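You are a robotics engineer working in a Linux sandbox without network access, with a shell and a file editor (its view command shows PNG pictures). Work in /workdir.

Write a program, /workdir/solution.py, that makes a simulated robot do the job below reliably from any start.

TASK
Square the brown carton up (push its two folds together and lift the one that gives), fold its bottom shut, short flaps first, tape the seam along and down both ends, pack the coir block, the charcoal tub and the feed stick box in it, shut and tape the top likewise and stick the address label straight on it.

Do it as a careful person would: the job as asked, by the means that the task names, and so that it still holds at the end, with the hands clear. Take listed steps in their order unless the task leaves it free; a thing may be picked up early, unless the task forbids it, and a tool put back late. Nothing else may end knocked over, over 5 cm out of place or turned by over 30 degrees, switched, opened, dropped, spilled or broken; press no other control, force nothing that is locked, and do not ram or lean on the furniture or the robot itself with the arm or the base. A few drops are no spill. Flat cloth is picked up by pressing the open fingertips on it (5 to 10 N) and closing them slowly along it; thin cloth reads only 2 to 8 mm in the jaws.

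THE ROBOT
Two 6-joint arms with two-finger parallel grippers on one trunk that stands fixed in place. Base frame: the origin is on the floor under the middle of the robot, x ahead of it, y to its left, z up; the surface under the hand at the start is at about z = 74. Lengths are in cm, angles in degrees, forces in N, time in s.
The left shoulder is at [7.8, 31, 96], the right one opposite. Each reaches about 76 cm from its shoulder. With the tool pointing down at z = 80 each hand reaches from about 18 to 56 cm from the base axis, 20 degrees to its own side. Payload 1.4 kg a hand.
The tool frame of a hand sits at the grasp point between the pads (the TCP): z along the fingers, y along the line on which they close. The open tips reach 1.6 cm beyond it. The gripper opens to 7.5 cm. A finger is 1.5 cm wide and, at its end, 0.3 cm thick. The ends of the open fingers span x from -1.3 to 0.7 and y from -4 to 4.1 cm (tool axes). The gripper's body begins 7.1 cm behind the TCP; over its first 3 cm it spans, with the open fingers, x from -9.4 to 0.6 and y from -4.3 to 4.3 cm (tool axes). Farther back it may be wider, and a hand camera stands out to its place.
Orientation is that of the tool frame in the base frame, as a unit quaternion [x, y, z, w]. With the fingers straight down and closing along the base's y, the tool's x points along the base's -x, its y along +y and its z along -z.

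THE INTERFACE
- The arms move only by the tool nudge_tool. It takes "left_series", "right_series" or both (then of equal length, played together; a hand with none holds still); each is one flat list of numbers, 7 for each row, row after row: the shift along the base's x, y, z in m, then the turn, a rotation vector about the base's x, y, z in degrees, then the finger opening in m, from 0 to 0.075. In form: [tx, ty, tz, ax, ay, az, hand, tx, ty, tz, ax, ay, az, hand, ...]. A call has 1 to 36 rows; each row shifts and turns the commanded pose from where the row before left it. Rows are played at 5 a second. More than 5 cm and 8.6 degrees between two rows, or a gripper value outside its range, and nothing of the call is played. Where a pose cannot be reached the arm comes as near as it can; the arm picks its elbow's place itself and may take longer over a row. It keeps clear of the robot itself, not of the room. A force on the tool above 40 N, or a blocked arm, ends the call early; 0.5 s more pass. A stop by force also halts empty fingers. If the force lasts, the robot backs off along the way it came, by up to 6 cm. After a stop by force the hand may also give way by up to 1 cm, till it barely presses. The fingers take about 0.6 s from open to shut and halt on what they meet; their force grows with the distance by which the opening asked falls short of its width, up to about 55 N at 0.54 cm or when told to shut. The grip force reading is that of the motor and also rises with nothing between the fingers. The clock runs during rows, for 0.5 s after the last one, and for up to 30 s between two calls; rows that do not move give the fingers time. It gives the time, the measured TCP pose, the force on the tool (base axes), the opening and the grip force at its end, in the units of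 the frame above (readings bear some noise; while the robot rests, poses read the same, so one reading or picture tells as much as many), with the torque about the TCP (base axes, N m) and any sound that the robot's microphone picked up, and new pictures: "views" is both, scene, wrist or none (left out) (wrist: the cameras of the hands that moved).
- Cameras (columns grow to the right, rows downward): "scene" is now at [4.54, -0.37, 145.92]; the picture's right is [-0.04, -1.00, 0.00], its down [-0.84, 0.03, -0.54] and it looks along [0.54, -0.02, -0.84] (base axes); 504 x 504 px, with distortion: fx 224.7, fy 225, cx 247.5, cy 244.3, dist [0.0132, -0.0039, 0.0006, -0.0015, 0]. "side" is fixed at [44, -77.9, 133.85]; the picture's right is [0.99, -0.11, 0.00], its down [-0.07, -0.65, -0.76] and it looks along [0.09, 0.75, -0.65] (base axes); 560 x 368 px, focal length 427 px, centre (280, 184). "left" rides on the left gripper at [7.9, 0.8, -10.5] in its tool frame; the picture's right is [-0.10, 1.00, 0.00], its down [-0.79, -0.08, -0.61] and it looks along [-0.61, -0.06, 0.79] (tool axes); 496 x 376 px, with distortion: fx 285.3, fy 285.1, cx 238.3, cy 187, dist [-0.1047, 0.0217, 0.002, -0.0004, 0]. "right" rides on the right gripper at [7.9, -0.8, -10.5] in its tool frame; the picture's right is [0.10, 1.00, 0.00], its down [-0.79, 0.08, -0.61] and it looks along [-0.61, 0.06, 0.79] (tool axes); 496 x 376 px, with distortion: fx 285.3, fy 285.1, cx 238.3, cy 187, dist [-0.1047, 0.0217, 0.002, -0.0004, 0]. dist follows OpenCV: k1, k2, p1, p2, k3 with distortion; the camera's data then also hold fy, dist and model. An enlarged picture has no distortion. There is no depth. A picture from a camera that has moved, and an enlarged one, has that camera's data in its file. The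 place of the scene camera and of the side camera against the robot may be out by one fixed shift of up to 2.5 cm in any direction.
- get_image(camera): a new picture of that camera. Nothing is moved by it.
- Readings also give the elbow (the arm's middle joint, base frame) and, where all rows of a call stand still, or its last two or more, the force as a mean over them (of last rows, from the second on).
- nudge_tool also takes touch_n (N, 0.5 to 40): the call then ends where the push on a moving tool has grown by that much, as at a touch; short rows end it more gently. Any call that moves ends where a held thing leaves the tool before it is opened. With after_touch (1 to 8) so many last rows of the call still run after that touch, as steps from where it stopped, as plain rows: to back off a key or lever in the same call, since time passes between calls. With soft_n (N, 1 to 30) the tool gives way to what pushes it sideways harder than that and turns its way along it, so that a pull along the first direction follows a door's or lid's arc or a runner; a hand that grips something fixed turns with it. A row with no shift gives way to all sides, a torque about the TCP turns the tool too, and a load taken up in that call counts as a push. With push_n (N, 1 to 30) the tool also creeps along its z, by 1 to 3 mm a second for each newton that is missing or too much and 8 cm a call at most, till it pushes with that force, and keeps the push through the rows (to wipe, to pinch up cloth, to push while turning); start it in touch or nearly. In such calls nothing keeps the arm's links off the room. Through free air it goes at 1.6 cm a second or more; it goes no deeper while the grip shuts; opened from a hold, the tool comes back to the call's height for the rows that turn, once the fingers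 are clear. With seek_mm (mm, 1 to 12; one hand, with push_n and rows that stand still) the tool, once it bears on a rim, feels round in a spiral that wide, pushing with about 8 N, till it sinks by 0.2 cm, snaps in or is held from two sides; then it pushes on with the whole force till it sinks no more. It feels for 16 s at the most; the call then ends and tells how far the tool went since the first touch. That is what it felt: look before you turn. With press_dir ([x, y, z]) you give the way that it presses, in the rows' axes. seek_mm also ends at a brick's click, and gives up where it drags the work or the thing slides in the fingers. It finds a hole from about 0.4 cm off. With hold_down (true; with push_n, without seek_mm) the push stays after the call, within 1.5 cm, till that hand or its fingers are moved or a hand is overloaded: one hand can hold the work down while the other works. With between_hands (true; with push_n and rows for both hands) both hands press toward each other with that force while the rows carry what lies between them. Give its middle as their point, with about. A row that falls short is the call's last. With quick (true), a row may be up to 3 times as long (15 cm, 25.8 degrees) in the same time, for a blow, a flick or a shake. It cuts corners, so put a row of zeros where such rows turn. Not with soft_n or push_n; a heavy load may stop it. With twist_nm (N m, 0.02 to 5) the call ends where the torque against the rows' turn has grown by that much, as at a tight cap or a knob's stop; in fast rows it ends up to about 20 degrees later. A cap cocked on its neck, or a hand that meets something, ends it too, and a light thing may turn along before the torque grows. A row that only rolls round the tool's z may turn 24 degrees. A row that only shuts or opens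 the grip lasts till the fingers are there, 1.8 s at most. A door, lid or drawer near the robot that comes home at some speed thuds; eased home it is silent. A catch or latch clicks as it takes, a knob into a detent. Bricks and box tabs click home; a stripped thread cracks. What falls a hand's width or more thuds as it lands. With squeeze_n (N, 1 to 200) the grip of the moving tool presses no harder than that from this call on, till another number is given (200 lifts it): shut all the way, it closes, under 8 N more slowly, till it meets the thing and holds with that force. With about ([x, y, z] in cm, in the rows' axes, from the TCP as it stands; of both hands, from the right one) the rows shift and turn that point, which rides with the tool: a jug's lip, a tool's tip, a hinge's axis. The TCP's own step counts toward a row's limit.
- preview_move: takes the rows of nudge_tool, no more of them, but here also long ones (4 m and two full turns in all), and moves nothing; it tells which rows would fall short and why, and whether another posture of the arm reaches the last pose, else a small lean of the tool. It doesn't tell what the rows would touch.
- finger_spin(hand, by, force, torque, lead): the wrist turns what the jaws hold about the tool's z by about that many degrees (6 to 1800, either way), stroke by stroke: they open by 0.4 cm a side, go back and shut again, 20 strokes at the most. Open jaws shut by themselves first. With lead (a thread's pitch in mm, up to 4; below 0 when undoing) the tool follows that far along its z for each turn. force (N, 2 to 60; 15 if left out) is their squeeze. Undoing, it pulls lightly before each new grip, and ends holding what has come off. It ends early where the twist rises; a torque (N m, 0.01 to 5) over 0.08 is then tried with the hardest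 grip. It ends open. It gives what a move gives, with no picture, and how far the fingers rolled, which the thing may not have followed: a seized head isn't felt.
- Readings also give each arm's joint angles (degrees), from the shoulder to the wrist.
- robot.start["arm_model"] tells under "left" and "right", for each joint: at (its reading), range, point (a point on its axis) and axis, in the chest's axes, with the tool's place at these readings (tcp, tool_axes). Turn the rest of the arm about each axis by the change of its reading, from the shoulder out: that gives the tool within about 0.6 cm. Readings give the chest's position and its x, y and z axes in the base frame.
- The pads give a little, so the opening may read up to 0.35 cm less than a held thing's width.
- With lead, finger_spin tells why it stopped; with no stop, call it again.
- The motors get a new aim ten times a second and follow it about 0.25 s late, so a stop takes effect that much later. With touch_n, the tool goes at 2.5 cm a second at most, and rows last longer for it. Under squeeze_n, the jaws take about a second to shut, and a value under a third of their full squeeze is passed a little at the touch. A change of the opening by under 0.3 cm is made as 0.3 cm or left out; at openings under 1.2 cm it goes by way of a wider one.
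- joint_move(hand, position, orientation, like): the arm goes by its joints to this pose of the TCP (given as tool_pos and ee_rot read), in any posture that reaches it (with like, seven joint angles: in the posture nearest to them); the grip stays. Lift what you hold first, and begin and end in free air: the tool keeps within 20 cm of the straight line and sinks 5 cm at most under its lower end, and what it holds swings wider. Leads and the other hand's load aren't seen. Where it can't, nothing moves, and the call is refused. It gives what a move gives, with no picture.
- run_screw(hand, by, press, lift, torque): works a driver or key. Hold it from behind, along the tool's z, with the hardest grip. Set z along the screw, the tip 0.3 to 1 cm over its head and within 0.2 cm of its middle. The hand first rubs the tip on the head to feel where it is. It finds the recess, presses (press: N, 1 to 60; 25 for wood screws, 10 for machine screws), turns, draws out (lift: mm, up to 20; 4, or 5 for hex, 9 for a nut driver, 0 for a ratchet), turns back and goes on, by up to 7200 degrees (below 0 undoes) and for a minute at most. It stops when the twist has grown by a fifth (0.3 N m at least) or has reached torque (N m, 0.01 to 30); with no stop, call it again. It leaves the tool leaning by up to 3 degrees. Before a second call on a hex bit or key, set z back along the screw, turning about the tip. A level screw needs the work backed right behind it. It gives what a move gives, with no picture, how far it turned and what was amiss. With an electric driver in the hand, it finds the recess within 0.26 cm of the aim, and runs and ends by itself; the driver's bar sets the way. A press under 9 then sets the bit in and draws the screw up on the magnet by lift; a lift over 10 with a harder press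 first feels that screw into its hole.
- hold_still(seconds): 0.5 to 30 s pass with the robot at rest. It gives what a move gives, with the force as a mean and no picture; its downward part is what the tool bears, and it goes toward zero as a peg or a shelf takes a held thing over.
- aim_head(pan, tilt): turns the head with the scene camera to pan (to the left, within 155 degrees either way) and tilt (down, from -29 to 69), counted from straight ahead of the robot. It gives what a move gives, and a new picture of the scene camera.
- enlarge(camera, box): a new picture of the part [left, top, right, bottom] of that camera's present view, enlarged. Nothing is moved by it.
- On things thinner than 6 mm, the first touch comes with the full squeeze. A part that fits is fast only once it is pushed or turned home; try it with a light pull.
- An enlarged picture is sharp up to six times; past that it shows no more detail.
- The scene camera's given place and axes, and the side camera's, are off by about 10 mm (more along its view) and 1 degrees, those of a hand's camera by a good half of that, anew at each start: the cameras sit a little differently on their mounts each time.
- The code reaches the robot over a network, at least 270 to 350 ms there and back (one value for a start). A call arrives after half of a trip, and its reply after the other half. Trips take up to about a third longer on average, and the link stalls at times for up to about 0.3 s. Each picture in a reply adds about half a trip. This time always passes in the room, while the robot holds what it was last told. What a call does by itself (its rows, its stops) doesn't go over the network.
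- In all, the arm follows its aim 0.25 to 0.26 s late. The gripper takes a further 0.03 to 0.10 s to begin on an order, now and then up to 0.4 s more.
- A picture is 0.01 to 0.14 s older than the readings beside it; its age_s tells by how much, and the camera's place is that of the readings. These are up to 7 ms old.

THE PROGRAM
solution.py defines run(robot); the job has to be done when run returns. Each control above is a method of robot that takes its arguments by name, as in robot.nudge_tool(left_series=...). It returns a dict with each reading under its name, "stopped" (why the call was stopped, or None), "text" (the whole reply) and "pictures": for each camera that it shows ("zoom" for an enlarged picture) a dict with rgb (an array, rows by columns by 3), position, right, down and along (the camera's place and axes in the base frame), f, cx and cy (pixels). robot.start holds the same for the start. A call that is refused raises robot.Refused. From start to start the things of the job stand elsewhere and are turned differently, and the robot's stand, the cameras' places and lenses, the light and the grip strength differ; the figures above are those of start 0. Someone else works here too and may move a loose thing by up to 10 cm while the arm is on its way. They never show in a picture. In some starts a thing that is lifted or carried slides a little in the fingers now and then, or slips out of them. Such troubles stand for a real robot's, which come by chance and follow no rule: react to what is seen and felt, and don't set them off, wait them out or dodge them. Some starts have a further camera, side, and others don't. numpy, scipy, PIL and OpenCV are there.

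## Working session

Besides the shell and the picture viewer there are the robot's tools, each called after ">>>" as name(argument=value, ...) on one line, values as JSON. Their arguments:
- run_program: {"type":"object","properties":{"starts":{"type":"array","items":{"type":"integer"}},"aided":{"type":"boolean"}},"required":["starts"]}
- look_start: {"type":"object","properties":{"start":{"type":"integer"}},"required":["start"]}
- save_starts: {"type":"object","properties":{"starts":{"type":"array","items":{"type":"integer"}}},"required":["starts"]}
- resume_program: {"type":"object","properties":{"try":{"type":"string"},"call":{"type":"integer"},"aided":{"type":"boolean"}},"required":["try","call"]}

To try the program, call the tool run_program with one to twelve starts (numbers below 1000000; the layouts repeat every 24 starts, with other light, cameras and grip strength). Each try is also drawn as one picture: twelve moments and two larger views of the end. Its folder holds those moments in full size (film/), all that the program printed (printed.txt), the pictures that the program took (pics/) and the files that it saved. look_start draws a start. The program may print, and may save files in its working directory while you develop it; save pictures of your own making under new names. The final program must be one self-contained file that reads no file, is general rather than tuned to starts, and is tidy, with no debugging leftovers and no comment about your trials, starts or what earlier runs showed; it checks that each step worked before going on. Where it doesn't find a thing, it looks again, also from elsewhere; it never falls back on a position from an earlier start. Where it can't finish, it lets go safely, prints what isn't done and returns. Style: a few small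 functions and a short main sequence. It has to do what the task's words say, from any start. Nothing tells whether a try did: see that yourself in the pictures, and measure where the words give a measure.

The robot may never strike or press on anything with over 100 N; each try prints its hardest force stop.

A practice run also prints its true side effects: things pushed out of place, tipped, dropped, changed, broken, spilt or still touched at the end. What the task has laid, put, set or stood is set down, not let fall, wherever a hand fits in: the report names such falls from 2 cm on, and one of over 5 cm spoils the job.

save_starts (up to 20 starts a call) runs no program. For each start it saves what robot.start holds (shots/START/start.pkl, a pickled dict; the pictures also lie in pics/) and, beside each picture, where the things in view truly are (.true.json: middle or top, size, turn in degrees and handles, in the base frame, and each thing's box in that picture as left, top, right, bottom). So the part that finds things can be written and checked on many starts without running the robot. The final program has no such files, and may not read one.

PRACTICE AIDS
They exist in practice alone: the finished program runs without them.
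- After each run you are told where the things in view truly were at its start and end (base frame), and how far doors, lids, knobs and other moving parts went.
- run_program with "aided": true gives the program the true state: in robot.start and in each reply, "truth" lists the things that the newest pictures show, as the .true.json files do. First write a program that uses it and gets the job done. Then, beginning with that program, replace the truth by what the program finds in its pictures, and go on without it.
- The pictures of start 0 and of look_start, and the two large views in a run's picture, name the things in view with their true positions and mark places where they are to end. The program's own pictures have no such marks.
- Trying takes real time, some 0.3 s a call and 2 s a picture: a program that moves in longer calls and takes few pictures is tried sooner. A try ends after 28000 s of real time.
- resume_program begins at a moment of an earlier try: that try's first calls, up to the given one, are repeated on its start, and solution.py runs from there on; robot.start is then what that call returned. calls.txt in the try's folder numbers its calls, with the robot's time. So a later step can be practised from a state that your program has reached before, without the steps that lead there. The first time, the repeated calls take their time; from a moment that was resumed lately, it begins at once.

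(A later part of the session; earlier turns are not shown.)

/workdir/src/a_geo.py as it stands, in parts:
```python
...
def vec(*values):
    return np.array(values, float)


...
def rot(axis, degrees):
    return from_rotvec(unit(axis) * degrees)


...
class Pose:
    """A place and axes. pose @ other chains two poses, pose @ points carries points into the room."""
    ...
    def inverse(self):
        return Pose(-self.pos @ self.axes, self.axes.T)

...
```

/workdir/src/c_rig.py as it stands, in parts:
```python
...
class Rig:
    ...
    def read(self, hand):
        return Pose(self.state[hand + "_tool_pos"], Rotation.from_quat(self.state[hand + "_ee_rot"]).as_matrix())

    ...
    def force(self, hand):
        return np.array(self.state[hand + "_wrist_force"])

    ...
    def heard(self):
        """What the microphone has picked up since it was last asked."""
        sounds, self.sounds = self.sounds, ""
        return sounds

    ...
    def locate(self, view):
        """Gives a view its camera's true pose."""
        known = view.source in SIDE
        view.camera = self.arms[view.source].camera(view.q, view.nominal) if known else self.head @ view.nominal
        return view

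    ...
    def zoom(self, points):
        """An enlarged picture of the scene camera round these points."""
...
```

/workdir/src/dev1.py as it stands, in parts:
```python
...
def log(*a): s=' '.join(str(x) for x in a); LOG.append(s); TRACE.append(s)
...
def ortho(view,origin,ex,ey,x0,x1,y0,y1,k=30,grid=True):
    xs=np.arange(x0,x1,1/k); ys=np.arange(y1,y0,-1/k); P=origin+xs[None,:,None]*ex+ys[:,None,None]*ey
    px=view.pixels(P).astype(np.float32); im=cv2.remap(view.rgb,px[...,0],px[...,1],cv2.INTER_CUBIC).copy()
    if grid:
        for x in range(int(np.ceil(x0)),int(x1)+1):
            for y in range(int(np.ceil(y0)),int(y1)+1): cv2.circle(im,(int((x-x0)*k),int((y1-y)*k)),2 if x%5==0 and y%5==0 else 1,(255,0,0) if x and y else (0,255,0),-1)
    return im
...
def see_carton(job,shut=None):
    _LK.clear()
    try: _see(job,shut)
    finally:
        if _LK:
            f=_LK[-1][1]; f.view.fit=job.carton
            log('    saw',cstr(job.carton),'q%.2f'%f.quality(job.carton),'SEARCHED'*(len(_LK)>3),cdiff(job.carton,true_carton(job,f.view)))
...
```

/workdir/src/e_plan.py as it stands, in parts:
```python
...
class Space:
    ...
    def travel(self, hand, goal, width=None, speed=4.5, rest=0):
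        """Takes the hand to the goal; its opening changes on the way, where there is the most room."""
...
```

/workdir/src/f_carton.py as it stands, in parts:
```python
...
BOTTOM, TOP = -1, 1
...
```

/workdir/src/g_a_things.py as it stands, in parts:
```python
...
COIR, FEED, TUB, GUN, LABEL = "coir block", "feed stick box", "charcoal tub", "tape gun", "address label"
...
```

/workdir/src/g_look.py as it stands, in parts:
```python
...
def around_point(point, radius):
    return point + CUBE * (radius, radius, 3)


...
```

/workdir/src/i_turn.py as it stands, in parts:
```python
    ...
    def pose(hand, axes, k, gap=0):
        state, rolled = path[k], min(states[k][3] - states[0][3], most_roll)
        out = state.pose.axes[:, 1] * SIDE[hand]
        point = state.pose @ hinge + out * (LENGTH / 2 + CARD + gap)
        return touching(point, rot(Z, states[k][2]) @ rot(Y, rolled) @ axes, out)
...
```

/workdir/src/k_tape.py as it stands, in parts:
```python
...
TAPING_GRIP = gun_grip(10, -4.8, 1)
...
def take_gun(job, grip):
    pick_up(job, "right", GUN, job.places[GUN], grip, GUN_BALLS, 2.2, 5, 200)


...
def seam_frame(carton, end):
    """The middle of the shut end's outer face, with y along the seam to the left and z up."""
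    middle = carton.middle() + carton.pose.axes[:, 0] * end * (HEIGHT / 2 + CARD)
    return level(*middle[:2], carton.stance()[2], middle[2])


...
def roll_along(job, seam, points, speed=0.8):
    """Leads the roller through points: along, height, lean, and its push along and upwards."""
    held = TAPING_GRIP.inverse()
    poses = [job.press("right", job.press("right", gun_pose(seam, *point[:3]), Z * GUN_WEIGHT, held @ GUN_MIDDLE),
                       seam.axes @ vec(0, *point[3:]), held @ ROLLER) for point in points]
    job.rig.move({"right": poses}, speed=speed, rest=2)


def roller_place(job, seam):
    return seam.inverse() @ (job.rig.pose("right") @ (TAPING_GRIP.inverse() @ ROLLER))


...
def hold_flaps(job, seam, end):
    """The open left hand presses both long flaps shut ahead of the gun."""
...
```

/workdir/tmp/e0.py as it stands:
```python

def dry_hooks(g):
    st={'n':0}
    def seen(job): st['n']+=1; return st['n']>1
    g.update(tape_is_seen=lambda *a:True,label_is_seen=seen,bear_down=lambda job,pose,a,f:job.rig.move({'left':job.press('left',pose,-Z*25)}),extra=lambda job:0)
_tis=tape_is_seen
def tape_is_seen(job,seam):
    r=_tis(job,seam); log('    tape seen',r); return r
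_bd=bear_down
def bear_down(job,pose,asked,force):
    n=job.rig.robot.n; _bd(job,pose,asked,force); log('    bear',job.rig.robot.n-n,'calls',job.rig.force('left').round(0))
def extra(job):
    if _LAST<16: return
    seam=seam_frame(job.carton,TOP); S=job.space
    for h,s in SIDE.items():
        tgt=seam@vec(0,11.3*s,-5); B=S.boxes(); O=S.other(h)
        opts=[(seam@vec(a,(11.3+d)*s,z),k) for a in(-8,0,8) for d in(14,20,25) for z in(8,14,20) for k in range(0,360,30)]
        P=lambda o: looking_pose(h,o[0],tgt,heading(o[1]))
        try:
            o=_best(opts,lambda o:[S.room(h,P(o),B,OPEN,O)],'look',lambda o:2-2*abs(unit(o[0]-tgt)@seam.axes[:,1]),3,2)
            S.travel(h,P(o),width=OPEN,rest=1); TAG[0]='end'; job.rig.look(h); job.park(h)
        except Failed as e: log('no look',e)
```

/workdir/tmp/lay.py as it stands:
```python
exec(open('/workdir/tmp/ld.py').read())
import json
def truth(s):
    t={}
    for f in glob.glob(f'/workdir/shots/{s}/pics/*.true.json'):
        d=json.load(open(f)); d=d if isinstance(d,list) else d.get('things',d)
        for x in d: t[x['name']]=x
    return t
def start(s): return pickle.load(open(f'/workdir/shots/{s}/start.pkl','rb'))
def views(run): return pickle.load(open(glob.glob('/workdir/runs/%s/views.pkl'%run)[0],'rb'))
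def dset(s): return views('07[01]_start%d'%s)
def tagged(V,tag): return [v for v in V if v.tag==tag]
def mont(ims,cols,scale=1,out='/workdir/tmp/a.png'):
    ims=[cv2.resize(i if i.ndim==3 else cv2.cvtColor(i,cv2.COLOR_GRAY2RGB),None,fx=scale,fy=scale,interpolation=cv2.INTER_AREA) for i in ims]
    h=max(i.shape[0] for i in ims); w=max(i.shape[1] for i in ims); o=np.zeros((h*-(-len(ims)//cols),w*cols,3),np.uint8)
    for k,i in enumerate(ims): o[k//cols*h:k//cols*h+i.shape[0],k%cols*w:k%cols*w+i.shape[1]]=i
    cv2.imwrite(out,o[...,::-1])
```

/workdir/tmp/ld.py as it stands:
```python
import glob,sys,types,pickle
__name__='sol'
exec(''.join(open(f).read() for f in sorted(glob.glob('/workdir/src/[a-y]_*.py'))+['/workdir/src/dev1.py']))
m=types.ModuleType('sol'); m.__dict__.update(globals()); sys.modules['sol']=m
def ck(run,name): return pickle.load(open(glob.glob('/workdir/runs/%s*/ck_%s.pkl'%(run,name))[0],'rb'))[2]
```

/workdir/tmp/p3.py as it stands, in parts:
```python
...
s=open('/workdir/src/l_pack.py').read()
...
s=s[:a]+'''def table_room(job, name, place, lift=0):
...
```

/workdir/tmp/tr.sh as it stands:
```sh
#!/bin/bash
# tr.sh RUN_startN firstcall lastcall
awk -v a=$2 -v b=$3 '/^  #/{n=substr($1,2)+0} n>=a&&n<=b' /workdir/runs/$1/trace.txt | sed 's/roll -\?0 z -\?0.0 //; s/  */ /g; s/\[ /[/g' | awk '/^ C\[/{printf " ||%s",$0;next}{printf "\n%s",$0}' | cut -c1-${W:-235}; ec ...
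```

```bash
cd /workdir && cut -c1-150 runs/079_start10/log.txt | head -130; head -30 runs/078_start10/log.txt | cut -c1-170
```

```text
   > hold the flaps (array([ 0. , -0.6, -0.8]), array([ 0. ,  0.8, -0.6])) room 2.2 0s
    bear 1 calls [-2.  2. 27.]
    saw C[ 42.2 -25.5  27.1 270. ] roll 0 z -0.0 ang 86 bb=90 fb=90 lb=90 rb=90 bt=90 ft=90 lt=89 rt=80 q0.91  no truth
variant s
    start heard: rip
     [-12.3  -2.5 -25.    4.2   0. ] roller [  0.2 -12.4  -3. ] lean -24 F [-1. -3. -5.]  r
    pop -12.4 1.0 [-0.6 -9.   1.9] heard: ripheard: rip
     [-11.4   1.2 -25.    1.   -7. ] roller [ -0.4 -10.4   0.6] lean -27 F [-1.  3. -1.] 
     [-10.9   1.2 -22.5   1.   -7.8] roller [ -0.4 -10.2   0.5] lean -24 F [ 1. -4.  2.] 
     [-10.4   1.2 -20.    1.   -8.5] roller [-0.3 -9.6  0.5] lean -21 F [ 1. -3.  3.] 
     [ -9.9   1.2 -17.5   1.   -9.2] roller [-0.4 -8.9  0.5] lean -19 F [ 1. -2.  4.] 
     [ -9.4   1.2 -15.    1.  -10. ] roller [-0.4 -8.2  0.4] lean -17 F [ 1. -4.  4.]  r
     [ -8.5   1.2 -12.    1.  -10. ] roller [-0.4 -7.3  0.4] lean -14 F [-0. -0.  5.] 
     [ -7.6   1.2  -9.    1.  -10. ] roller [-0.5 -6.2  0.4] lean -11 F [ 0. -4.  4.]  r
     [ -6.7   1.2  -6.    1.  -10. ] roller [-0.5 -5.3  0.3] lean -9 F [ 1. -2.  6.] 
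     [ -5.9   1.2  -3.    1.  -10. ] roller [-0.5 -4.4  0.3] lean -6 F [ 1. -2.  6.]  r
     [ -5.    1.2   0.    1.  -10. ] roller [-0.4 -3.6  0.3] lean -3 F [ 2. -3.  6.] 
     [ -1.    1.2   0.    1.  -10. ] roller [-0.2 -0.   0.3] lean -2 F [ 1. -3.  7.]  r
variant s
    start heard: rip
     [-12.4  -2.5 -25.    4.2   0. ] roller [  0.2 -12.4  -3. ] lean -24 F [ 1. -8. -4.]  r
    pop -12.4 1.0 [-0.6 -9.   1.8] heard: ripheard: rip
     [-11.4   1.2 -25.    1.   -7. ] roller [ -0.5 -10.2   0.6] lean -27 F [-0. -1. -0.] 
     [-10.9   1.2 -22.5   1.   -7.8] roller [ -0.4 -10.    0.5] lean -24 F [ 2. -4.  1.] 
     [-10.4   1.2 -20.    1.   -8.5] roller [-0.4 -9.5  0.5] lean -22 F [ 1. -3.  3.] 
     [ -9.9   1.2 -17.5   1.   -9.2] roller [-0.4 -8.9  0.5] lean -19 F [ 1. -4.  2.] 
     [ -9.4   1.2 -15.    1.  -10. ] roller [-0.5 -8.4  0.4] lean -17 F [ 1. -3.  4.]  r
     [ -8.5   1.2 -12.    1.  -10. ] roller [-0.4 -7.3  0.4] lean -14 F [ 0. -3.  5.] 
     [ -7.7   1.2  -9.    1.  -10. ] roller [-0.5 -6.3  0.3] lean -11 F [-1. -2.  5.]  r
     [ -6.8   1.2  -6.    1.  -10. ] roller [-0.5 -5.3  0.3] lean -9 F [ 1. -2.  5.] 
     [ -5.9   1.2  -3.    1.  -10. ] roller [-0.6 -4.3  0.3] lean -6 F [ 1. -2.  6.]  r
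     [ -5.    1.2   0.    1.  -10. ] roller [-0.7 -3.5  0.3] lean -3 F [ 1. -2.  5.] 
     [ -1.    1.2   0.    1.  -10. ] roller [-0.6 -0.2  0.2] lean -1 F [-1. -1.  5.]  r
variant B
    start heard: rip
     [-12.4  -2.5 -25.    4.2   0. ] roller [  0.  -12.4  -2.9] lean -24 F [ 0. -4. -6.]  r
    pop -12.4 1.0 [-0.7 -9.   2. ] heard: ripheard: rip
     [-11.4   1.2 -25.    1.   -7. ] roller [ -0.5 -10.3   0.6] lean -27 F [ 1.  1. -1.] 
     [-10.9   1.2 -12.    1.   -7. ] roller [-0.6 -9.6  0.5] lean -15 F [ 1. -4.  0.] 
     [-10.4   1.2   0.    1.   -7. ] roller [-0.6 -8.7  0.5] lean -3 F [ 2. -4.  2.] 
     [ -9.3   1.2   0.    1.  -10. ] roller [-0.7 -7.9  0.4] lean -2 F [ 0. -4.  6.] 
     [ -8.2   1.2   0.    1.  -10. ] roller [-0.7 -7.1  0.3] lean -2 F [ 0. -2.  6.] 
     [ -7.2   1.2   0.    1.  -10. ] roller [-0.6 -6.   0.3] lean -2 F [-0. -3.  6.] 
     [ -6.1   1.2   0.    1.  -10. ] roller [-0.6 -5.   0.3] lean -2 F [ 0. -2.  6.] 
     [ -5.    1.2   0.    1.  -10. ] roller [-0.7 -3.9  0.3] lean -2 F [ 0. -1.  3.] 
     [ -1.    1.2   0.    1.  -10. ] roller [-0.7 -0.   0.3] lean -1 F [ 2. -3.  4.]  S, r
variant B
    start heard: rip
     [-12.4  -2.5 -25.    4.2   0. ] roller [  0.  -12.4  -3. ] lean -24 F [ 0. -3. -6.]  r
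    pop -12.4 1.0 [-0.7 -9.2  1.9] heard: ripheard: rip
     [-11.4   1.2 -25.    1.   -7. ] roller [ -0.6 -10.3   0.6] lean -27 F [ 0. -3. -0.] 
     [-10.9   1.2 -12.    1.   -7. ] roller [-0.7 -9.6  0.5] lean -14 F [ 1.  1. -1.] 
     [-10.4   1.2   0.    1.   -7. ] roller [-0.8 -8.7  0.5] lean -3 F [-0.  2. -0.] 
     [ -9.3   1.2   0.    1.  -10. ] roller [-0.7 -7.9  0.3] lean -2 F [-0. -2.  5.] 
     [ -8.2   1.2   0.    1.  -10. ] roller [-0.7 -7.   0.3] lean -2 F [ 0. -3.  5.] 
     [ -7.2   1.2   0.    1.  -10. ] roller [-0.7 -5.8  0.4] lean -2 F [ 1. -0.  2.] 
     [ -6.1   1.2   0.    1.  -10. ] roller [-0.7 -4.8  0.3] lean -2 F [ 1. -3.  5.] 
     [ -5.    1.2   0.    1.  -10. ] roller [-0.7 -3.7  0.3] lean -2 F [ 1. -2.  5.] 
     [ -1.    1.2   0.    1.  -10. ] roller [-0.9  0.2  0.3] lean -2 F [ 1. -1.  6.]  S
variant s
    start heard: rip
     [-12.6  -2.5 -25.    4.2   0. ] roller [  0.  -12.6  -2.8] lean -24 F [ 0. -3. -6.]  S, r
    pop -12.6 1.7 [-0.8 -9.2  2.6] heard: ripheard: rip
     [-11.6   1.2 -25.    1.   -7. ] roller [ -0.7 -11.    0.4] lean -26 F [ 1. -3. -1.] 
     [-11.1   1.2 -22.5   1.   -7.8] roller [ -0.7 -10.6   0.4] lean -23 F [ 0. -1. -1.] 
     [-10.6   1.2 -20.    1.   -8.5] roller [-0.7 -9.9  0.4] lean -21 F [ 0. -3.  2.] 
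     [-10.1   1.2 -17.5   1.   -9.2] roller [-0.8 -9.2  0.3] lean -19 F [ 1. -2.  4.] 
     [ -9.6   1.2 -15.    1.  -10. ] roller [-0.7 -8.6  0.3] lean -17 F [ 1. -3.  4.]  r
     [ -8.7   1.2 -12.    1.  -10. ] roller [-0.8 -7.4  0.3] lean -14 F [ 2. -3.  4.] 
     [ -7.8   1.2  -9.    1.  -10. ] roller [-0.8 -6.3  0.2] lean -11 F [ 0. -2.  4.]  r
     [ -6.9   1.2  -6.    1.  -10. ] roller [-1.1 -5.2  0.2] lean -9 F [ 1. -3.  3.] 
     [ -5.9   1.2  -3.    1.  -10. ] roller [-1.  -4.2  0.2] lean -6 F [ 1. -3.  4.] 
     [ -5.    1.2   0.    1.  -10. ] roller [-1.2 -3.2  0.2] lean -3 F [ 1. -3.  4.] 
     [ -1.    1.2   0.    1.  -10. ] roller [-1.1  0.3  0.1] lean -2 F [ 1. -3.  4.]  S, r
variant s
    start heard: rip
     [-12.6  -2.5 -25.    4.2   0. ] roller [ -0.1 -12.7  -3. ] lean -24 F [ 1. -4. -6.]  S, r
    pop -12.7 1.7 [-0.8 -9.3  2.5] heard: ripheard: rip
     [-11.7   1.2 -25.    1.   -7. ] roller [ -0.8 -10.8   0.4] lean -26 F [ 1.  0. -3.] 
     [-11.2   1.2 -22.5   1.   -7.8] roller [ -0.6 -10.5   0.4] lean -23 F [ 0. -3. -0.] 
     [-10.7   1.2 -20.    1.   -8.5] roller [ -0.7 -10.    0.4] lean -21 F [ 1. -2.  2.] 
     [-10.2   1.2 -17.5   1.   -9.2] roller [-0.7 -9.3  0.3] lean -19 F [ 1. -3.  2.] 
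     [ -9.7   1.2 -15.    1.  -10. ] roller [-0.8 -8.7  0.3] lean -17 F [ 0. -3.  3.]  r
     [ -8.7   1.2 -12.    1.  -10. ] roller [-0.8 -7.5  0.3] lean -14 F [ 2. -3.  3.] 
     [ -7.8   1.2  -9.    1.  -10. ] roller [-0.8 -6.3  0.2] lean -11 F [ 1. -3.  4.]  r
     [ -6.9   1.2  -6.    1.  -10. ] roller [-1.  -5.3  0.2] lean -9 F [ 1. -3.  4.] 
     [ -5.9   1.2  -3.    1.  -10. ] roller [-0.9 -4.3  0.2] lean -6 F [ 1. -3.  5.] 
     [ -5.    1.2   0.    1.  -10. ] roller [-0.9 -3.4  0.2] lean -3 F [ 0. -1.  6.] 
     [ -1.    1.2   0.    1.  -10. ] roller [-0.9  0.1  0.1] lean -2 F [ 2. -2.  4.]  r
variant B
    start heard: rip
     [-12.8  -2.5 -25.    4.2   0. ] roller [ -0.1 -12.9  -3. ] lean -24 F [ 2. -6. -5.]  S, r
    pop -12.9 2.4 [-1.  -9.3  3.3] heard: rip
     [-11.9   1.2 -25.    1.   -7. ] roller [ -0.8 -11.4   0.3] lean -25 F [ 2. -5. -1.]  r
     [-11.4   1.2 -12.    1.   -7. ] roller [ -0.9 -10.2   0.3] lean -14 F [ 2. -4. -1.] 
     [-10.9   1.2   0.    1.   -7. ] roller [-1.  -9.   0.3] lean -3 F [ 2. -3.  2.] 
     [ -9.7   1.2   0.    1.  -10. ] roller [-0.9 -8.2  0.1] lean -2 F [ 1. -3.  6.]  r
     [ -8.6   1.2   0.    1.  -10. ] roller [-0.9 -7.2  0.1] lean -2 F [-0. -1.  4.] 
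     [ -7.4   1.2   0.    1.  -10. ] roller [-0.9 -6.1  0.1] lean -2 F [ 1. -4.  5.]  r
     [ -6.2   1.2   0.    1.  -10. ] roller [-1.  -4.8  0.1] lean -2 F [ 0. -3.  6.]  r
     [ -5.    1.2   0.    1.  -10. ] roller [-0.9 -3.6  0.1] lean -2 F [ 1. -2.  5.] 
     [ -1.    1.2   0.    1.  -10. ] roller [-1.3  0.4  0.1] lean -2 F [ 0. -2.  5.]  r
variant B
    start heard: rip
     [-12.8  -2.5 -25.    4.2   0. ] roller [ -0.2 -12.9  -3. ] lean -24 F [ 1. -4. -6.]  S, r
    pop -12.9 2.4 [-0.9 -9.4  3.2] heard: ripheard: ripheard: rip
     [-11.9   1.2 -25.    1.   -7. ] roller [ -0.7 -11.2   0.3] lean -26 F [ 1. -2. -1.] 
     [-11.4   1.2 -12.    1.   -7. ] roller [ -0.9 -10.1   0.4] lean -14 F [ 1. -3. -1.] 
     [-10.9   1.2   0.    1.   -7. ] roller [-1.  -8.8  0.3] lean -3 F [ 1. -3.  2.] 
     [ -9.7   1.2   0.    1.  -10. ] roller [-0.9 -8.2  0.2] lean -2 F [ 1. -2.  6.]  r
     [ -8.5   1.2   0.    1.  -10. ] roller [-1.  -7.2  0.2] lean -2 F [-0. -2.  5.] 
     [ -7.4   1.2   0.    1.  -10. ] roller [-1.  -6.   0.1] lean -2 F [ 1. -3.  5.]  r
     [ -6.2   1.2   0.    1.  -10. ] roller [-1.  -4.7  0.1] lean -2 F [ 0. -3.  5.]  r
     [ -5.    1.2   0.    1.  -10. ] roller [-1.1 -3.5  0.1] lean -2 F [ 1. -0.  2.] 
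     [ -1.    1.2   0.    1.  -10. ] roller [-1.1  0.4  0.1] lean -2 F [ 1. -2.  6.]  r, r
Traceback (most recent call last):
  File "solution.py", line 2539, in run
    if _ONCE: globals()[step.__name__](job,*args)
              ~~~~~~~~~~~~~~~~~~~~~~~~^^^^^^^^^^^
  File "solution.py", line 2508, in tape_seam
    raise KeyError
KeyError

    locate:1096  feed s P(46.2,5.5,74.0;90) err [ 0.1 -0.3] 0
   > draw the feed stick box clear [-6.06 -3.5   0.  ] room 5.0 0s
   > draw the feed stick box clear left (array([ 0.2,  0.1, -1. ]), array([0.3, 0.9, 0.2])) room 2.1 0s
    locate:1096  feed s P(40.5,2.7,74.0;90) err [ 0.1 -0. ] 1
   > bring the feed stick box near left P(40.5,2.7,74.0;90) P(0.0,0.0,2.7;0) -1.45 P(34.8,4.0,74.0;140) room 2.2 0s
    confirm:1130  feed s P(40.3,2.9,74.0;89) err [-0.1  0.2] 0
    confirm:1130  feed s P(40.3,2.9,74.0;89) err [-0.1  0.2] 0
    locate:1096  feed s P(35.4,3.8,74.0;139) err [ 0.4 -0.2] -1
   > take the feed stick box P(35.4,3.8,74.0;139) room 2.3 0s
    confirm:1130  feed s P(34.9,4.3,74.0;140) err [-0.1  0.3] -0
    confirm:1130  feed s P(34.9,4.3,74.0;140) err [-0.1  0.3] -0
   > pack the feed stick box 0 room 1.1 0s
-- 9 pack the feed stick box done, call 362, t 1164, real 116
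    locate:1096  charco P(32.9,13.2,74.0;-22) err [ 0.3 -0.2] 0
   > take the charcoal tub P(32.9,13.2,74.0;-7) room 2.2 0s
    confirm:1130  charco P(32.6,13.3,74.0;-22) err [ 0.  -0.1] 0
    confirm:1130  charco P(32.5,13.5,74.0;-22) err [-0.1  0.1] 0
   > pack the charcoal tub 0 room 2.2 0s
-- 10 pack the charcoal tub done, call 380, t 1224, real 174
   > push a flap in (array([ 0.2, -0.6, -0.8]), array([ 0.1,  0.8, -0.6])) room 1.6 0s
   > push a flap in (array([ 0.2,  0.4, -0.9]), array([-1. ,  0. , -0.2])) room 1.1 0s
   > overbend a short flap left -24 25 1 0 room 1.4 0s
   > overbend a short flap right 24 25 -1 0 room 1.6 0s
-- 11 fold the top's short flaps done, call 409, t 1350, real 325
   > fold a flap left 74 9.5 -80 -1 room 1.8 0s
   > fold a flap left 74 9.5 90 1 room 1.1 0s
   > push a flap in (array([ 0.2, -0.8, -0.5]), array([-0.9,  0.1, -0.5])) room 1.8 0s
   > push a flap in (array([ 0. ,  0.6, -0.8]), array([-0.8, -0.5, -0.3])) room 1.4 0s
-- 12 fold the top's long flaps done, call 443, t 1462, real 443
    locate:1096  tape g P(38.4,-63.0,74.0;34) err [-0.3  0.3] 1
```

View /workdir/runs/079_start10/film.png

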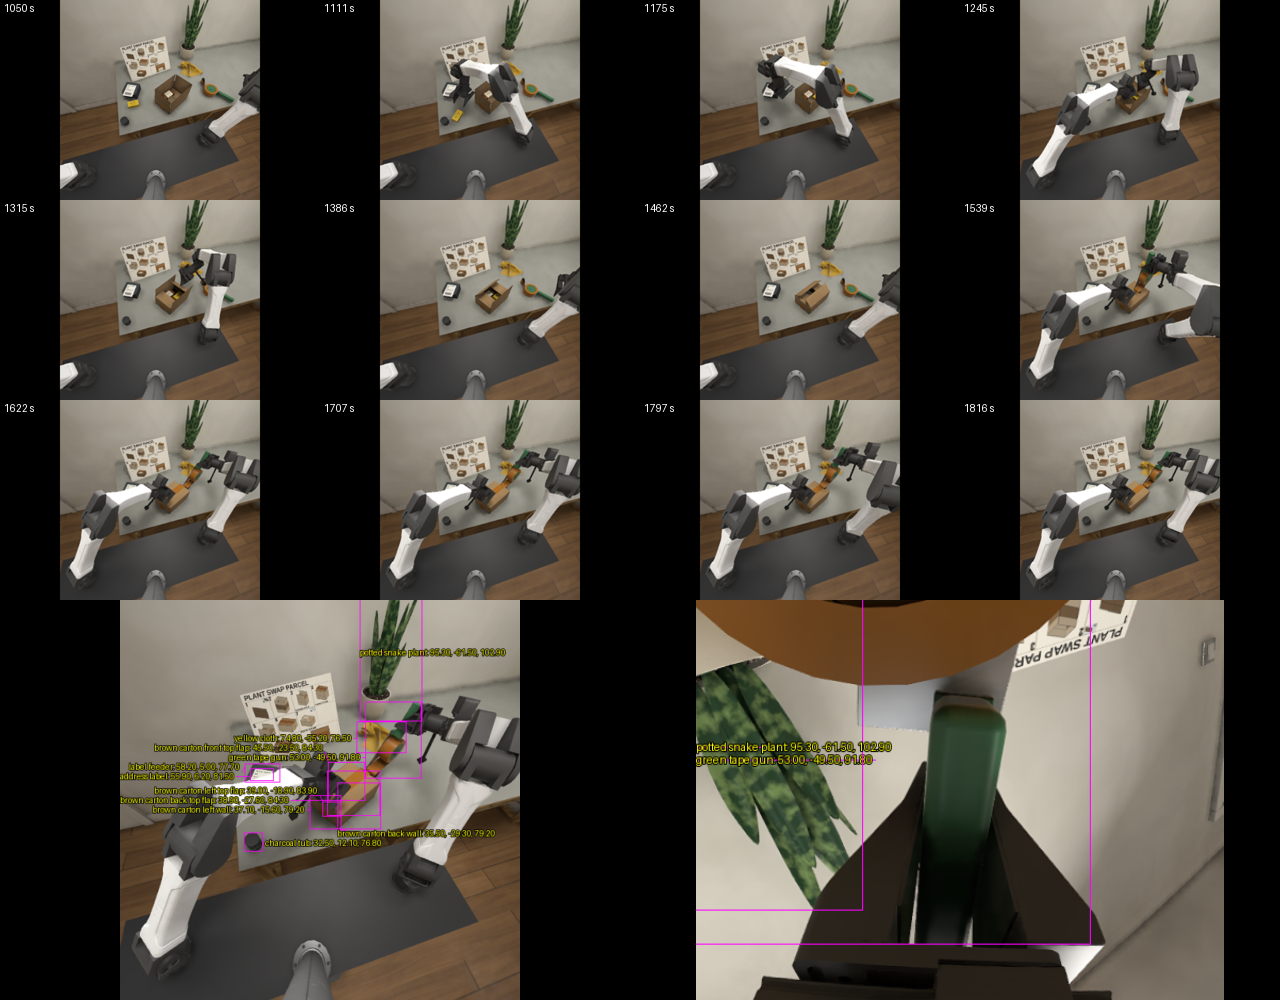

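```bash
cd /workdir && W=210 tmp/tr.sh 078_start10 362 381; cat src/l_pack.py | sed -n '/^def pack/,$p'; sed -n '/^def pick_up/,/^$/p;/^def confirm(/,/^$/p' src/*.py
```

```text
 #364 t1175 pick_up:1137 trav. R tip[44.1 -7.1 94.9] lag[-0.2 -0.2 0. ] F[-0. -1. -0.] w7.22 || C[42. -25.3 28. 270. ] ang 87 bb=90 fb=90 rb=90
 #365 t1180 pick_up:1137 trav. R tip[33.4 13.1 84.8] lag[0. -0. 0.] F[-2. -4. -0.] w7.22 || C[42. -25.3 28. 270. ] ang 87 bb=90 fb=90
 confirm:1130 charco P(32.6,13.3,74.0;-22) err [0. -0.1] 0
 #367 t1184 pick_up:1139 feel. R tip[33. 13.1 77.8] lag[-0.1 -0.1 -0. ] F[0. 0. 1.] w7.22 || C[42. -25.3 28. 270. ] ang 87 bb=90 fb=90
 confirm:1130 charco P(32.5,13.5,74.0;-22) err [-0.1 0.1] 0
 #369 t1187 pick_up:1142 set_. R tip[33. 13.2 77.6] lag[-0.1 -0.1 -0.1] F[1. 3. 1.] w5.06 || C[42. -25.3 28. 270. ] ang 87 bb=90 fb=90
 #370 t1189 pick_up:1145 move. R tip[33.1 13.2 82.5] lag[-0. -0. -0.3] F[-0. -1. -1.] w5.06 || C[42. -25.3 28. 270. ] ang 87 bb=90 fb=90 | char in hand [0.1 -0.2 3. ]
 > pack the charcoal tub 0 room 2.2 0s
 #371 t1197 pack:2173 trav. R tip[38.2 -15.4 97.3] lag[-0.1 0. -0.1] F[2. 1. 1.] w5.06 || C[42. -25.3 28. 270. ] ang 87 bb=90 fb=90 rb=90 | char in hand [-0.3 0.2 3.2]
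 #372 t1201 pack:2173 trav. R tip[40.8 -22.5 97.8] lag[0. -0.2 -0.2] F[2. -1. -0.] w5.06 || C[42. -25.3 28. 270. ] ang 87 bb=90 fb=90 rb=90 | char in hand [-0.3 -0. 3.2]
 #374 t1211 pack:2175 feel. R tip[40.1 -24.8 78.7] lag[0.1 -0.1 -0. ] F[0. 0. 1.] w5.06 || C[42. -25.3 28. 270. ] ang 87 bb=90 fb=90 lb=90 rb=90 | char in hand [-0. 0.1 3.2]
 #375 t1212 pack:2179 let_. R tip[40.1 -24.8 78.6] lag[0.1 -0.1 -0.1] F[2. 1. -0.] w6.05 || C[41.8 -25.4 28.1 269.9] roll -0 z -0.1 ang 87 bb=90 fb=90 lb=90 rb=90 | char in hand [-0.1 0. 2.4]
 #376 t1214 pack:2180 move. R tip[39.9 -24.8 81. ] lag[-0.1 -0.1 -0.2] F[1. -0. -2.] w6.05 || C[41.8 -25.4 28.2 270. ] ang 87 bb=90 fb=90 lb=90 rb=90
 #377 t1217 pack:2183 move. R tip[40.7 -22.4 97.8] lag[-0.1 -0.1 -0.2] F[-5. 0. -2.] w6.05 || C[41.8 -25.4 28.2 270. ] ang 87 bb=90 fb=90 lb=90
 #379 t1224 see_carton:1336 park. R tip[19.7 -56.1 98.5] lag[-0.2 -0. -0. ] F[-2. 3. -2.] w6.05 || C[41.8 -25.4 28.2 270. ] ang 87 bb=90 rb=90
-- 10 pack the charcoal tub done, call 380, t 1224, real 174
 > push a flap in (array([0.2, -0.6, -0.8]), array([0.1, 0.8, -0.6])) room 1.6 0s
 > push a flap in (array([0.2, 0.4, -0.9]), array([-1. , 0. , -0.2])) room 1.1 0s
 #381 t1233 push_flaps:1720 trav. L tip[35.2 -13.3 89.1] lag[0. -0. -0.3] F[-3. 5. -0.] w0.00 || C[41.8 -25.4 28.2 270. ] ang 87 bb=90 fb=90 lb=90 rb=90

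def pack(job, name, side):
    rig, space, grip = job.rig, job.space, good_grip(name, *PACKING[name][:2])
    rooms = lambda pose: grasp_rooms(job, "right", name, pose @ grip)
    locate(job, name)
    for enough in (1, 0.6, 0.3):
        if max(min(rooms(pose)) for pose in like_poses(name, job.places[name])) < enough:
            bring_near(job, name)
    pose = space.best(like_poses(name, job.places[name]), rooms, "take the " + name)
    take_good(job, "right", name, pose, grip)
    width, boxes = SIZES[name][1] + 0.9, space.boxes()
    slant = space.best(range(0, 41, 6), lambda slant: (space.room("right", pose @ grip, boxes, width)
                                                       for pose in way_in(job.carton, name, side, slant)[:2]),
                       "pack the " + name, lambda slant: slant / 40, 1.2, -0.2)
    way = [pose @ grip for pose in way_in(job.carton, name, side, slant)]
    space.travel("right", way[0], speed=3, rest=1)
    confirm_carton(job)
    if not rig.feel("right", way[1:], 1, 15) and rig.pose("right").pos[2] > way[-1].pos[2] + 1.5:
        raise Failed("the %s did not go down into the carton" % name)
    if abs(rig.width("right") - SIZES[name][1]) > 0.6:
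        raise Failed("the %s slipped" % name)
    let_go(job, "right", width)
    rig.move({"right": way[-1] + Z * 2.5}, speed=1.5)
    if name == COIR:
        push_aside(job, side)
    rig.move({"right": way[2::-1]}, speed=1.5)
    see_carton(job)
def confirm(job, hand, name):
    """Checks from the approaching hand that a thing still lies there, and gives the small shift that it sees."""
    before = job.places[name]
    pose = look_again(job, job.rig.look(hand), KINDS[name], before)
    if pose is None:
        raise Failed("the %s was not under the hand" % name)
    job.put(name, pose)
    return pose @ before.inverse()

def pick_up(job, hand, name, pose, grip, balls, thickness, opening, squeeze):
    """Comes down on a thing, making sure on the way that it is still there, and lifts it."""
    rig = job.rig
    job.space.travel(hand, pose @ grip + Z * 7, width=opening, rest=1)
    pose = confirm(job, hand, name) @ pose
    if not rig.feel(hand, [pose @ grip + Z * 4.5, pose @ grip], 1.2, 14):
        raise Failed("the hand met something on its way to the " + name)
    confirm(job, hand, name)
    if abs(rig.set_grip(hand, SHUT, squeeze_n=squeeze) - thickness) > 0.6:
        raise Failed("the hand missed the " + name)
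    job.hold(hand, name, grip, balls)
    rig.move({hand: rig.aim(hand) + Z * 5}, speed=1.5, rest=1)
    if abs(rig.width(hand) - thickness) > 0.6:
        raise Failed("the %s slipped" % name)
```

View /workdir/runs/078_start10/film.png

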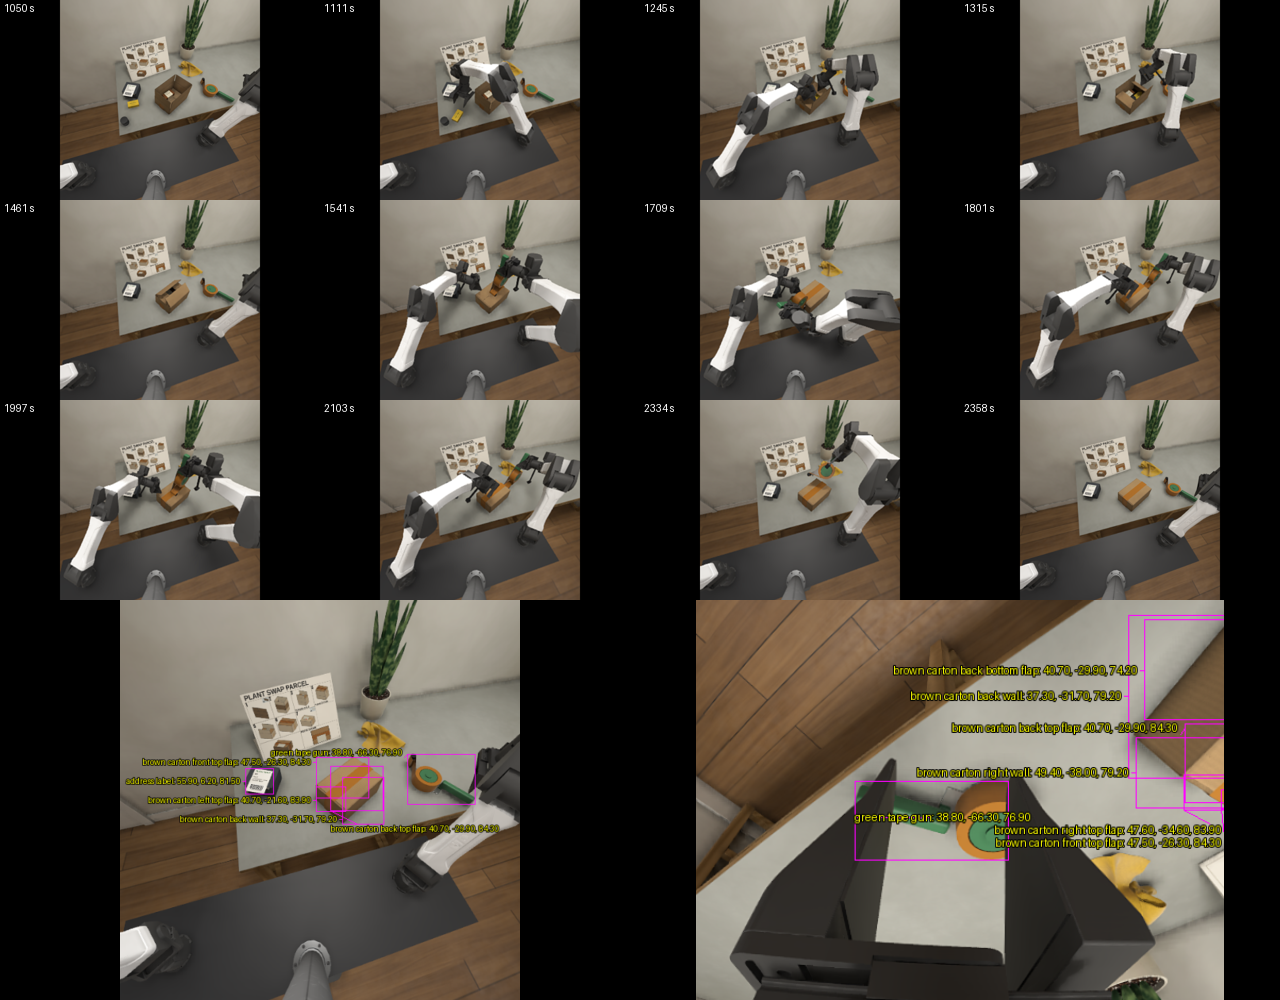

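```bash
cd /workdir && python - <<'E'
exec(open('tmp/lay.py').read())
V=views('079_start10'); V=[v for v in V if 'tape_seam' in v.tag]
c=V[0].prior; s=seam_frame(c,TOP); ims=[]
for v in V:
    ims.append(ortho(v,s.pos,-s.axes[:,1],s.axes[:,0],-3,14,-7,7,k=18,grid=False))
mont(ims,4)
E
```

```text
(no output)
```

View /workdir/tmp/a.png

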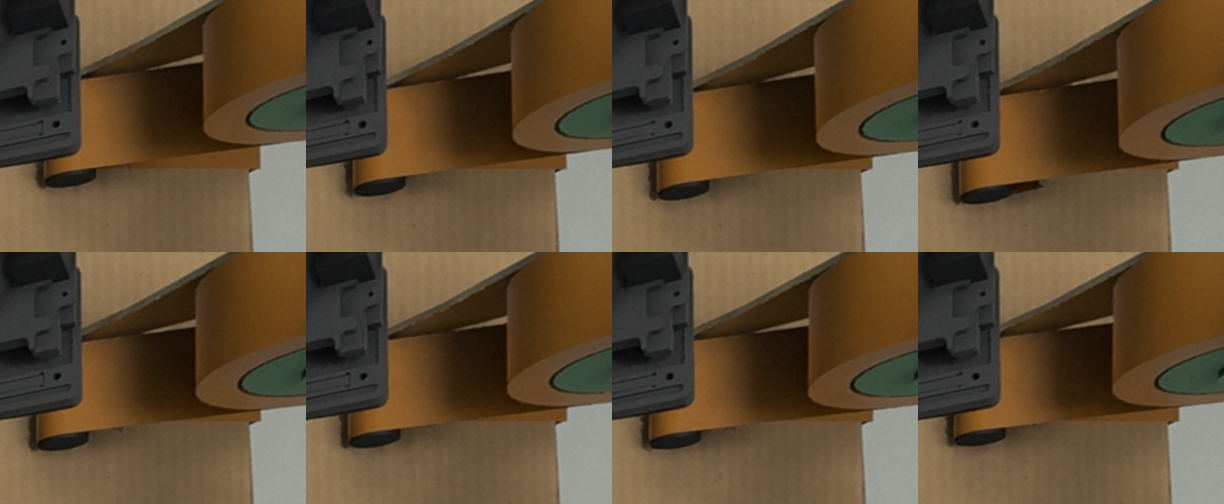

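```bash
cd /workdir && cp tmp/e0.py tmp/e.py && cat >> tmp/e.py <<'E'
_gp=gun_pose; TILT=[0]
def gun_pose(seam,along,height,lean):
    p=_gp(seam,along,height,lean); c=seam@vec(0,along,height); R=rot(seam.axes[:,1],TILT[0])
    return Pose(c+R@(p.pos-c),R@p.axes)
def tape_seam(job,end):
    locate(job, GUN); take_gun(job, TAPING_GRIP)
    seam = seam_frame(job.carton, end)
    job.space.travel("right", gun_pose(seam, -16, -5, -22))
    held = hold_flaps(job, seam, end); see_carton(job, shut=end); seam=seam_frame(job.carton,end)
    def go(pts,speed=.8):
        roll_along(job,seam,pts,speed); return job.rig.heard().replace('heard:','').replace('rip','r').replace('snap','S').replace(' ','').replace(',','') or '.'
    go([(-16,5,-10,0,0)],2)
    for tilt,lean,F in [(0,0,10),(3,0,10),(-3,0,10),(6,0,10),(-6,0,10),(9,0,10),(-9,0,10),(0,0,10),(0,0,5),(0,0,16),(0,-15,10),(0,10,10),(0,0,10)]:
        TILT[0]=tilt
        go([(-9.5,4,lean,0,0)],2); s=go([(-9.5,1.2,lean,0,-F)])
        dz=roller_place(job,seam)[2]-(1.2-.075*F); seam+=Z*dz
        s+=' '+go([(-9.5,1.2,lean,0,-F)])+' |'
        for a in(-7.5,-5.5,-3.5,-1.5,0.5): s+=' '+go([(a,1.2,lean,1,-F)])
        A=(job.rig.pose('right')@TAPING_GRIP.inverse()).axes[:,2]@seam.axes
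        r=roller_place(job,seam).round(1); f=(job.rig.force('right')@seam.axes).round(0)
        job.rig.zoom(around_point(seam.pos,4))
        s+=' | '+go([(0.5,6,lean,0,0),(-14,8,0,0,0)],2)
        log('tilt',tilt,'lean',lean,'F',F,s,'dz %.1f'%dz,r,'read tilt %.1f'%np.degrees(np.arcsin(A[2])),f)
    raise KeyError
E
./m 13-13 078_start10 +once
```

```text
resume 078_start10 call 443
```

>>> resume_program(try="078_start10", call=443)

```text
start 10: the program ran to its end; ended at 1768 s after 144 calls; force stops 0; side effects: swap carton back top is still touched; swap carton front top is still touched; swap gun is still touched; picture: runs/080_start10/film.png
truly, at the start (base frame, cm): brown carton middle [38.1, -12.9, 74.2], turned -97.0 degrees; coir block middle [34.0, 3.0, 75.8], turned -2.0 degrees; brown carton inside top [33.7, -12.4, 81.8], turned -97.0 degrees; charcoal tub middle [32.6, 13.4, 76.8], turned -83.0 degrees; feed stick box middle [46.1, 5.8, 75.5], turned -90.0 degrees; address label middle [55.9, 6.2, 81.5], turned -116.0 degrees; brown carton left bottom flap middle [30.1, -8.4, 74.8], turned to 0.0 degrees (shut 90.0, open 0.0); brown carton front bottom flap middle [29.3, -11.8, 74.2], turned to 0.0 degrees (shut 90.0, open 0.0); brown carton left wall middle [38.5, -9.5, 74.8], turned to 2.0 degrees (shut 90.0, open 0.0); brown carton back bottom flap middle [27.4, -26.7, 75.1], turned to 0.0 degrees (shut 90.0, open 0.0); brown carton back wall middle [36.2, -27.8, 75.1], turned to 178.0 degrees (shut 90.0, open 0.0); brown carton left top flap middle [46.9, -10.5, 74.8], turned to 0.0 degrees (shut 90.0, open 0.0); brown carton front top flap middle [46.9, -14.1, 74.2], turned to 0.0 degrees (shut 90.0, open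 0.0); brown carton back top flap middle [45.0, -28.9, 75.1], turned to 0.0 degrees (shut 90.0, open 0.0); label feeder middle [58.2, 5.0, 77.7], turned -116.0 degrees; green tape gun middle [45.7, -46.8, 76.9], turned 6.0 degrees
truly, at the end (base frame, cm): brown carton middle [48.9, -21.8, 79.2], turned -63.0 degrees; charcoal tub middle [32.5, 12.1, 76.8], turned -86.0 degrees; address label middle [55.9, 6.2, 81.5], turned -116.0 degrees; brown carton left top flap middle [39.0, -18.9, 83.9], turned to 90.3 degrees (shut 90.0, open 0.0); brown carton left wall middle [37.1, -15.6, 79.2], turned to 87.5 degrees (shut 90.0, open 0.0); green tape gun middle [47.6, -44.0, 105.9], turned -154.0 degrees; brown carton front top flap middle [45.5, -23.5, 84.3], turned to 90.3 degrees (shut 90.0, open 0.0); brown carton back top flap middle [38.9, -27.6, 84.3], turned to 90.3 degrees (shut 90.0, open 0.0); brown carton back wall middle [35.5, -29.4, 79.2], turned to 92.5 degrees (shut 90.0, open 0.0); brown carton right top flap middle [45.5, -32.2, 83.9], turned to 90.2 degrees (shut 90.0, open 0.0); brown carton right wall middle [47.3, -35.5, 79.2], turned to 87.5 degrees (shut 90.0, open 0.0); label feeder middle [58.2, 5.0, 77.7], turned -116.0 degrees; yellow cloth middle [74.8, -55.2, 76.5], its own corners [[81.6, -48.7, 74.1], [76.1, -57.2, 74.1], [66.6, -68.4, 74.1], [70.9, -45.9, 74.4]], 25% lying open
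truly, parts that move: brown carton left bottom flap turns from 90 (shut) to 0 (open) degrees: 0 at the start, 0 to 0 on the way, 0 at the end; brown carton front bottom flap turns from 90 (shut) to 0 (open) degrees: 0 at the start, 0 to 0 on the way, 0 at the end; brown carton left wall turns from 90 (shut) to 0 (open) degrees: 2 at the start, 2 to 87.5 on the way, 87.5 at the end; brown carton back bottom flap turns from 90 (shut) to 0 (open) degrees: 0 at the start, 0 to 90 on the way, 90 at the end; brown carton back wall turns from 90 (shut) to 0 (open) degrees: 178 at the start, 92.5 to 178 on the way, 92.5 at the end; brown carton left top flap turns from 90 (shut) to 0 (open) degrees: 0 at the start, 0 to 90.4 on the way, 90.3 at the end; brown carton front top flap turns from 90 (shut) to 0 (open) degrees: 0 at the start, 0 to 90.3 on the way, 90.3 at the end; brown carton back top flap turns from 90 (shut) to 0 (open) degrees: 0 at the start, 0 to 90.4 on the way, 90.3 at the end
step 13 FAILED KeyError() troubles 0 real 608
```

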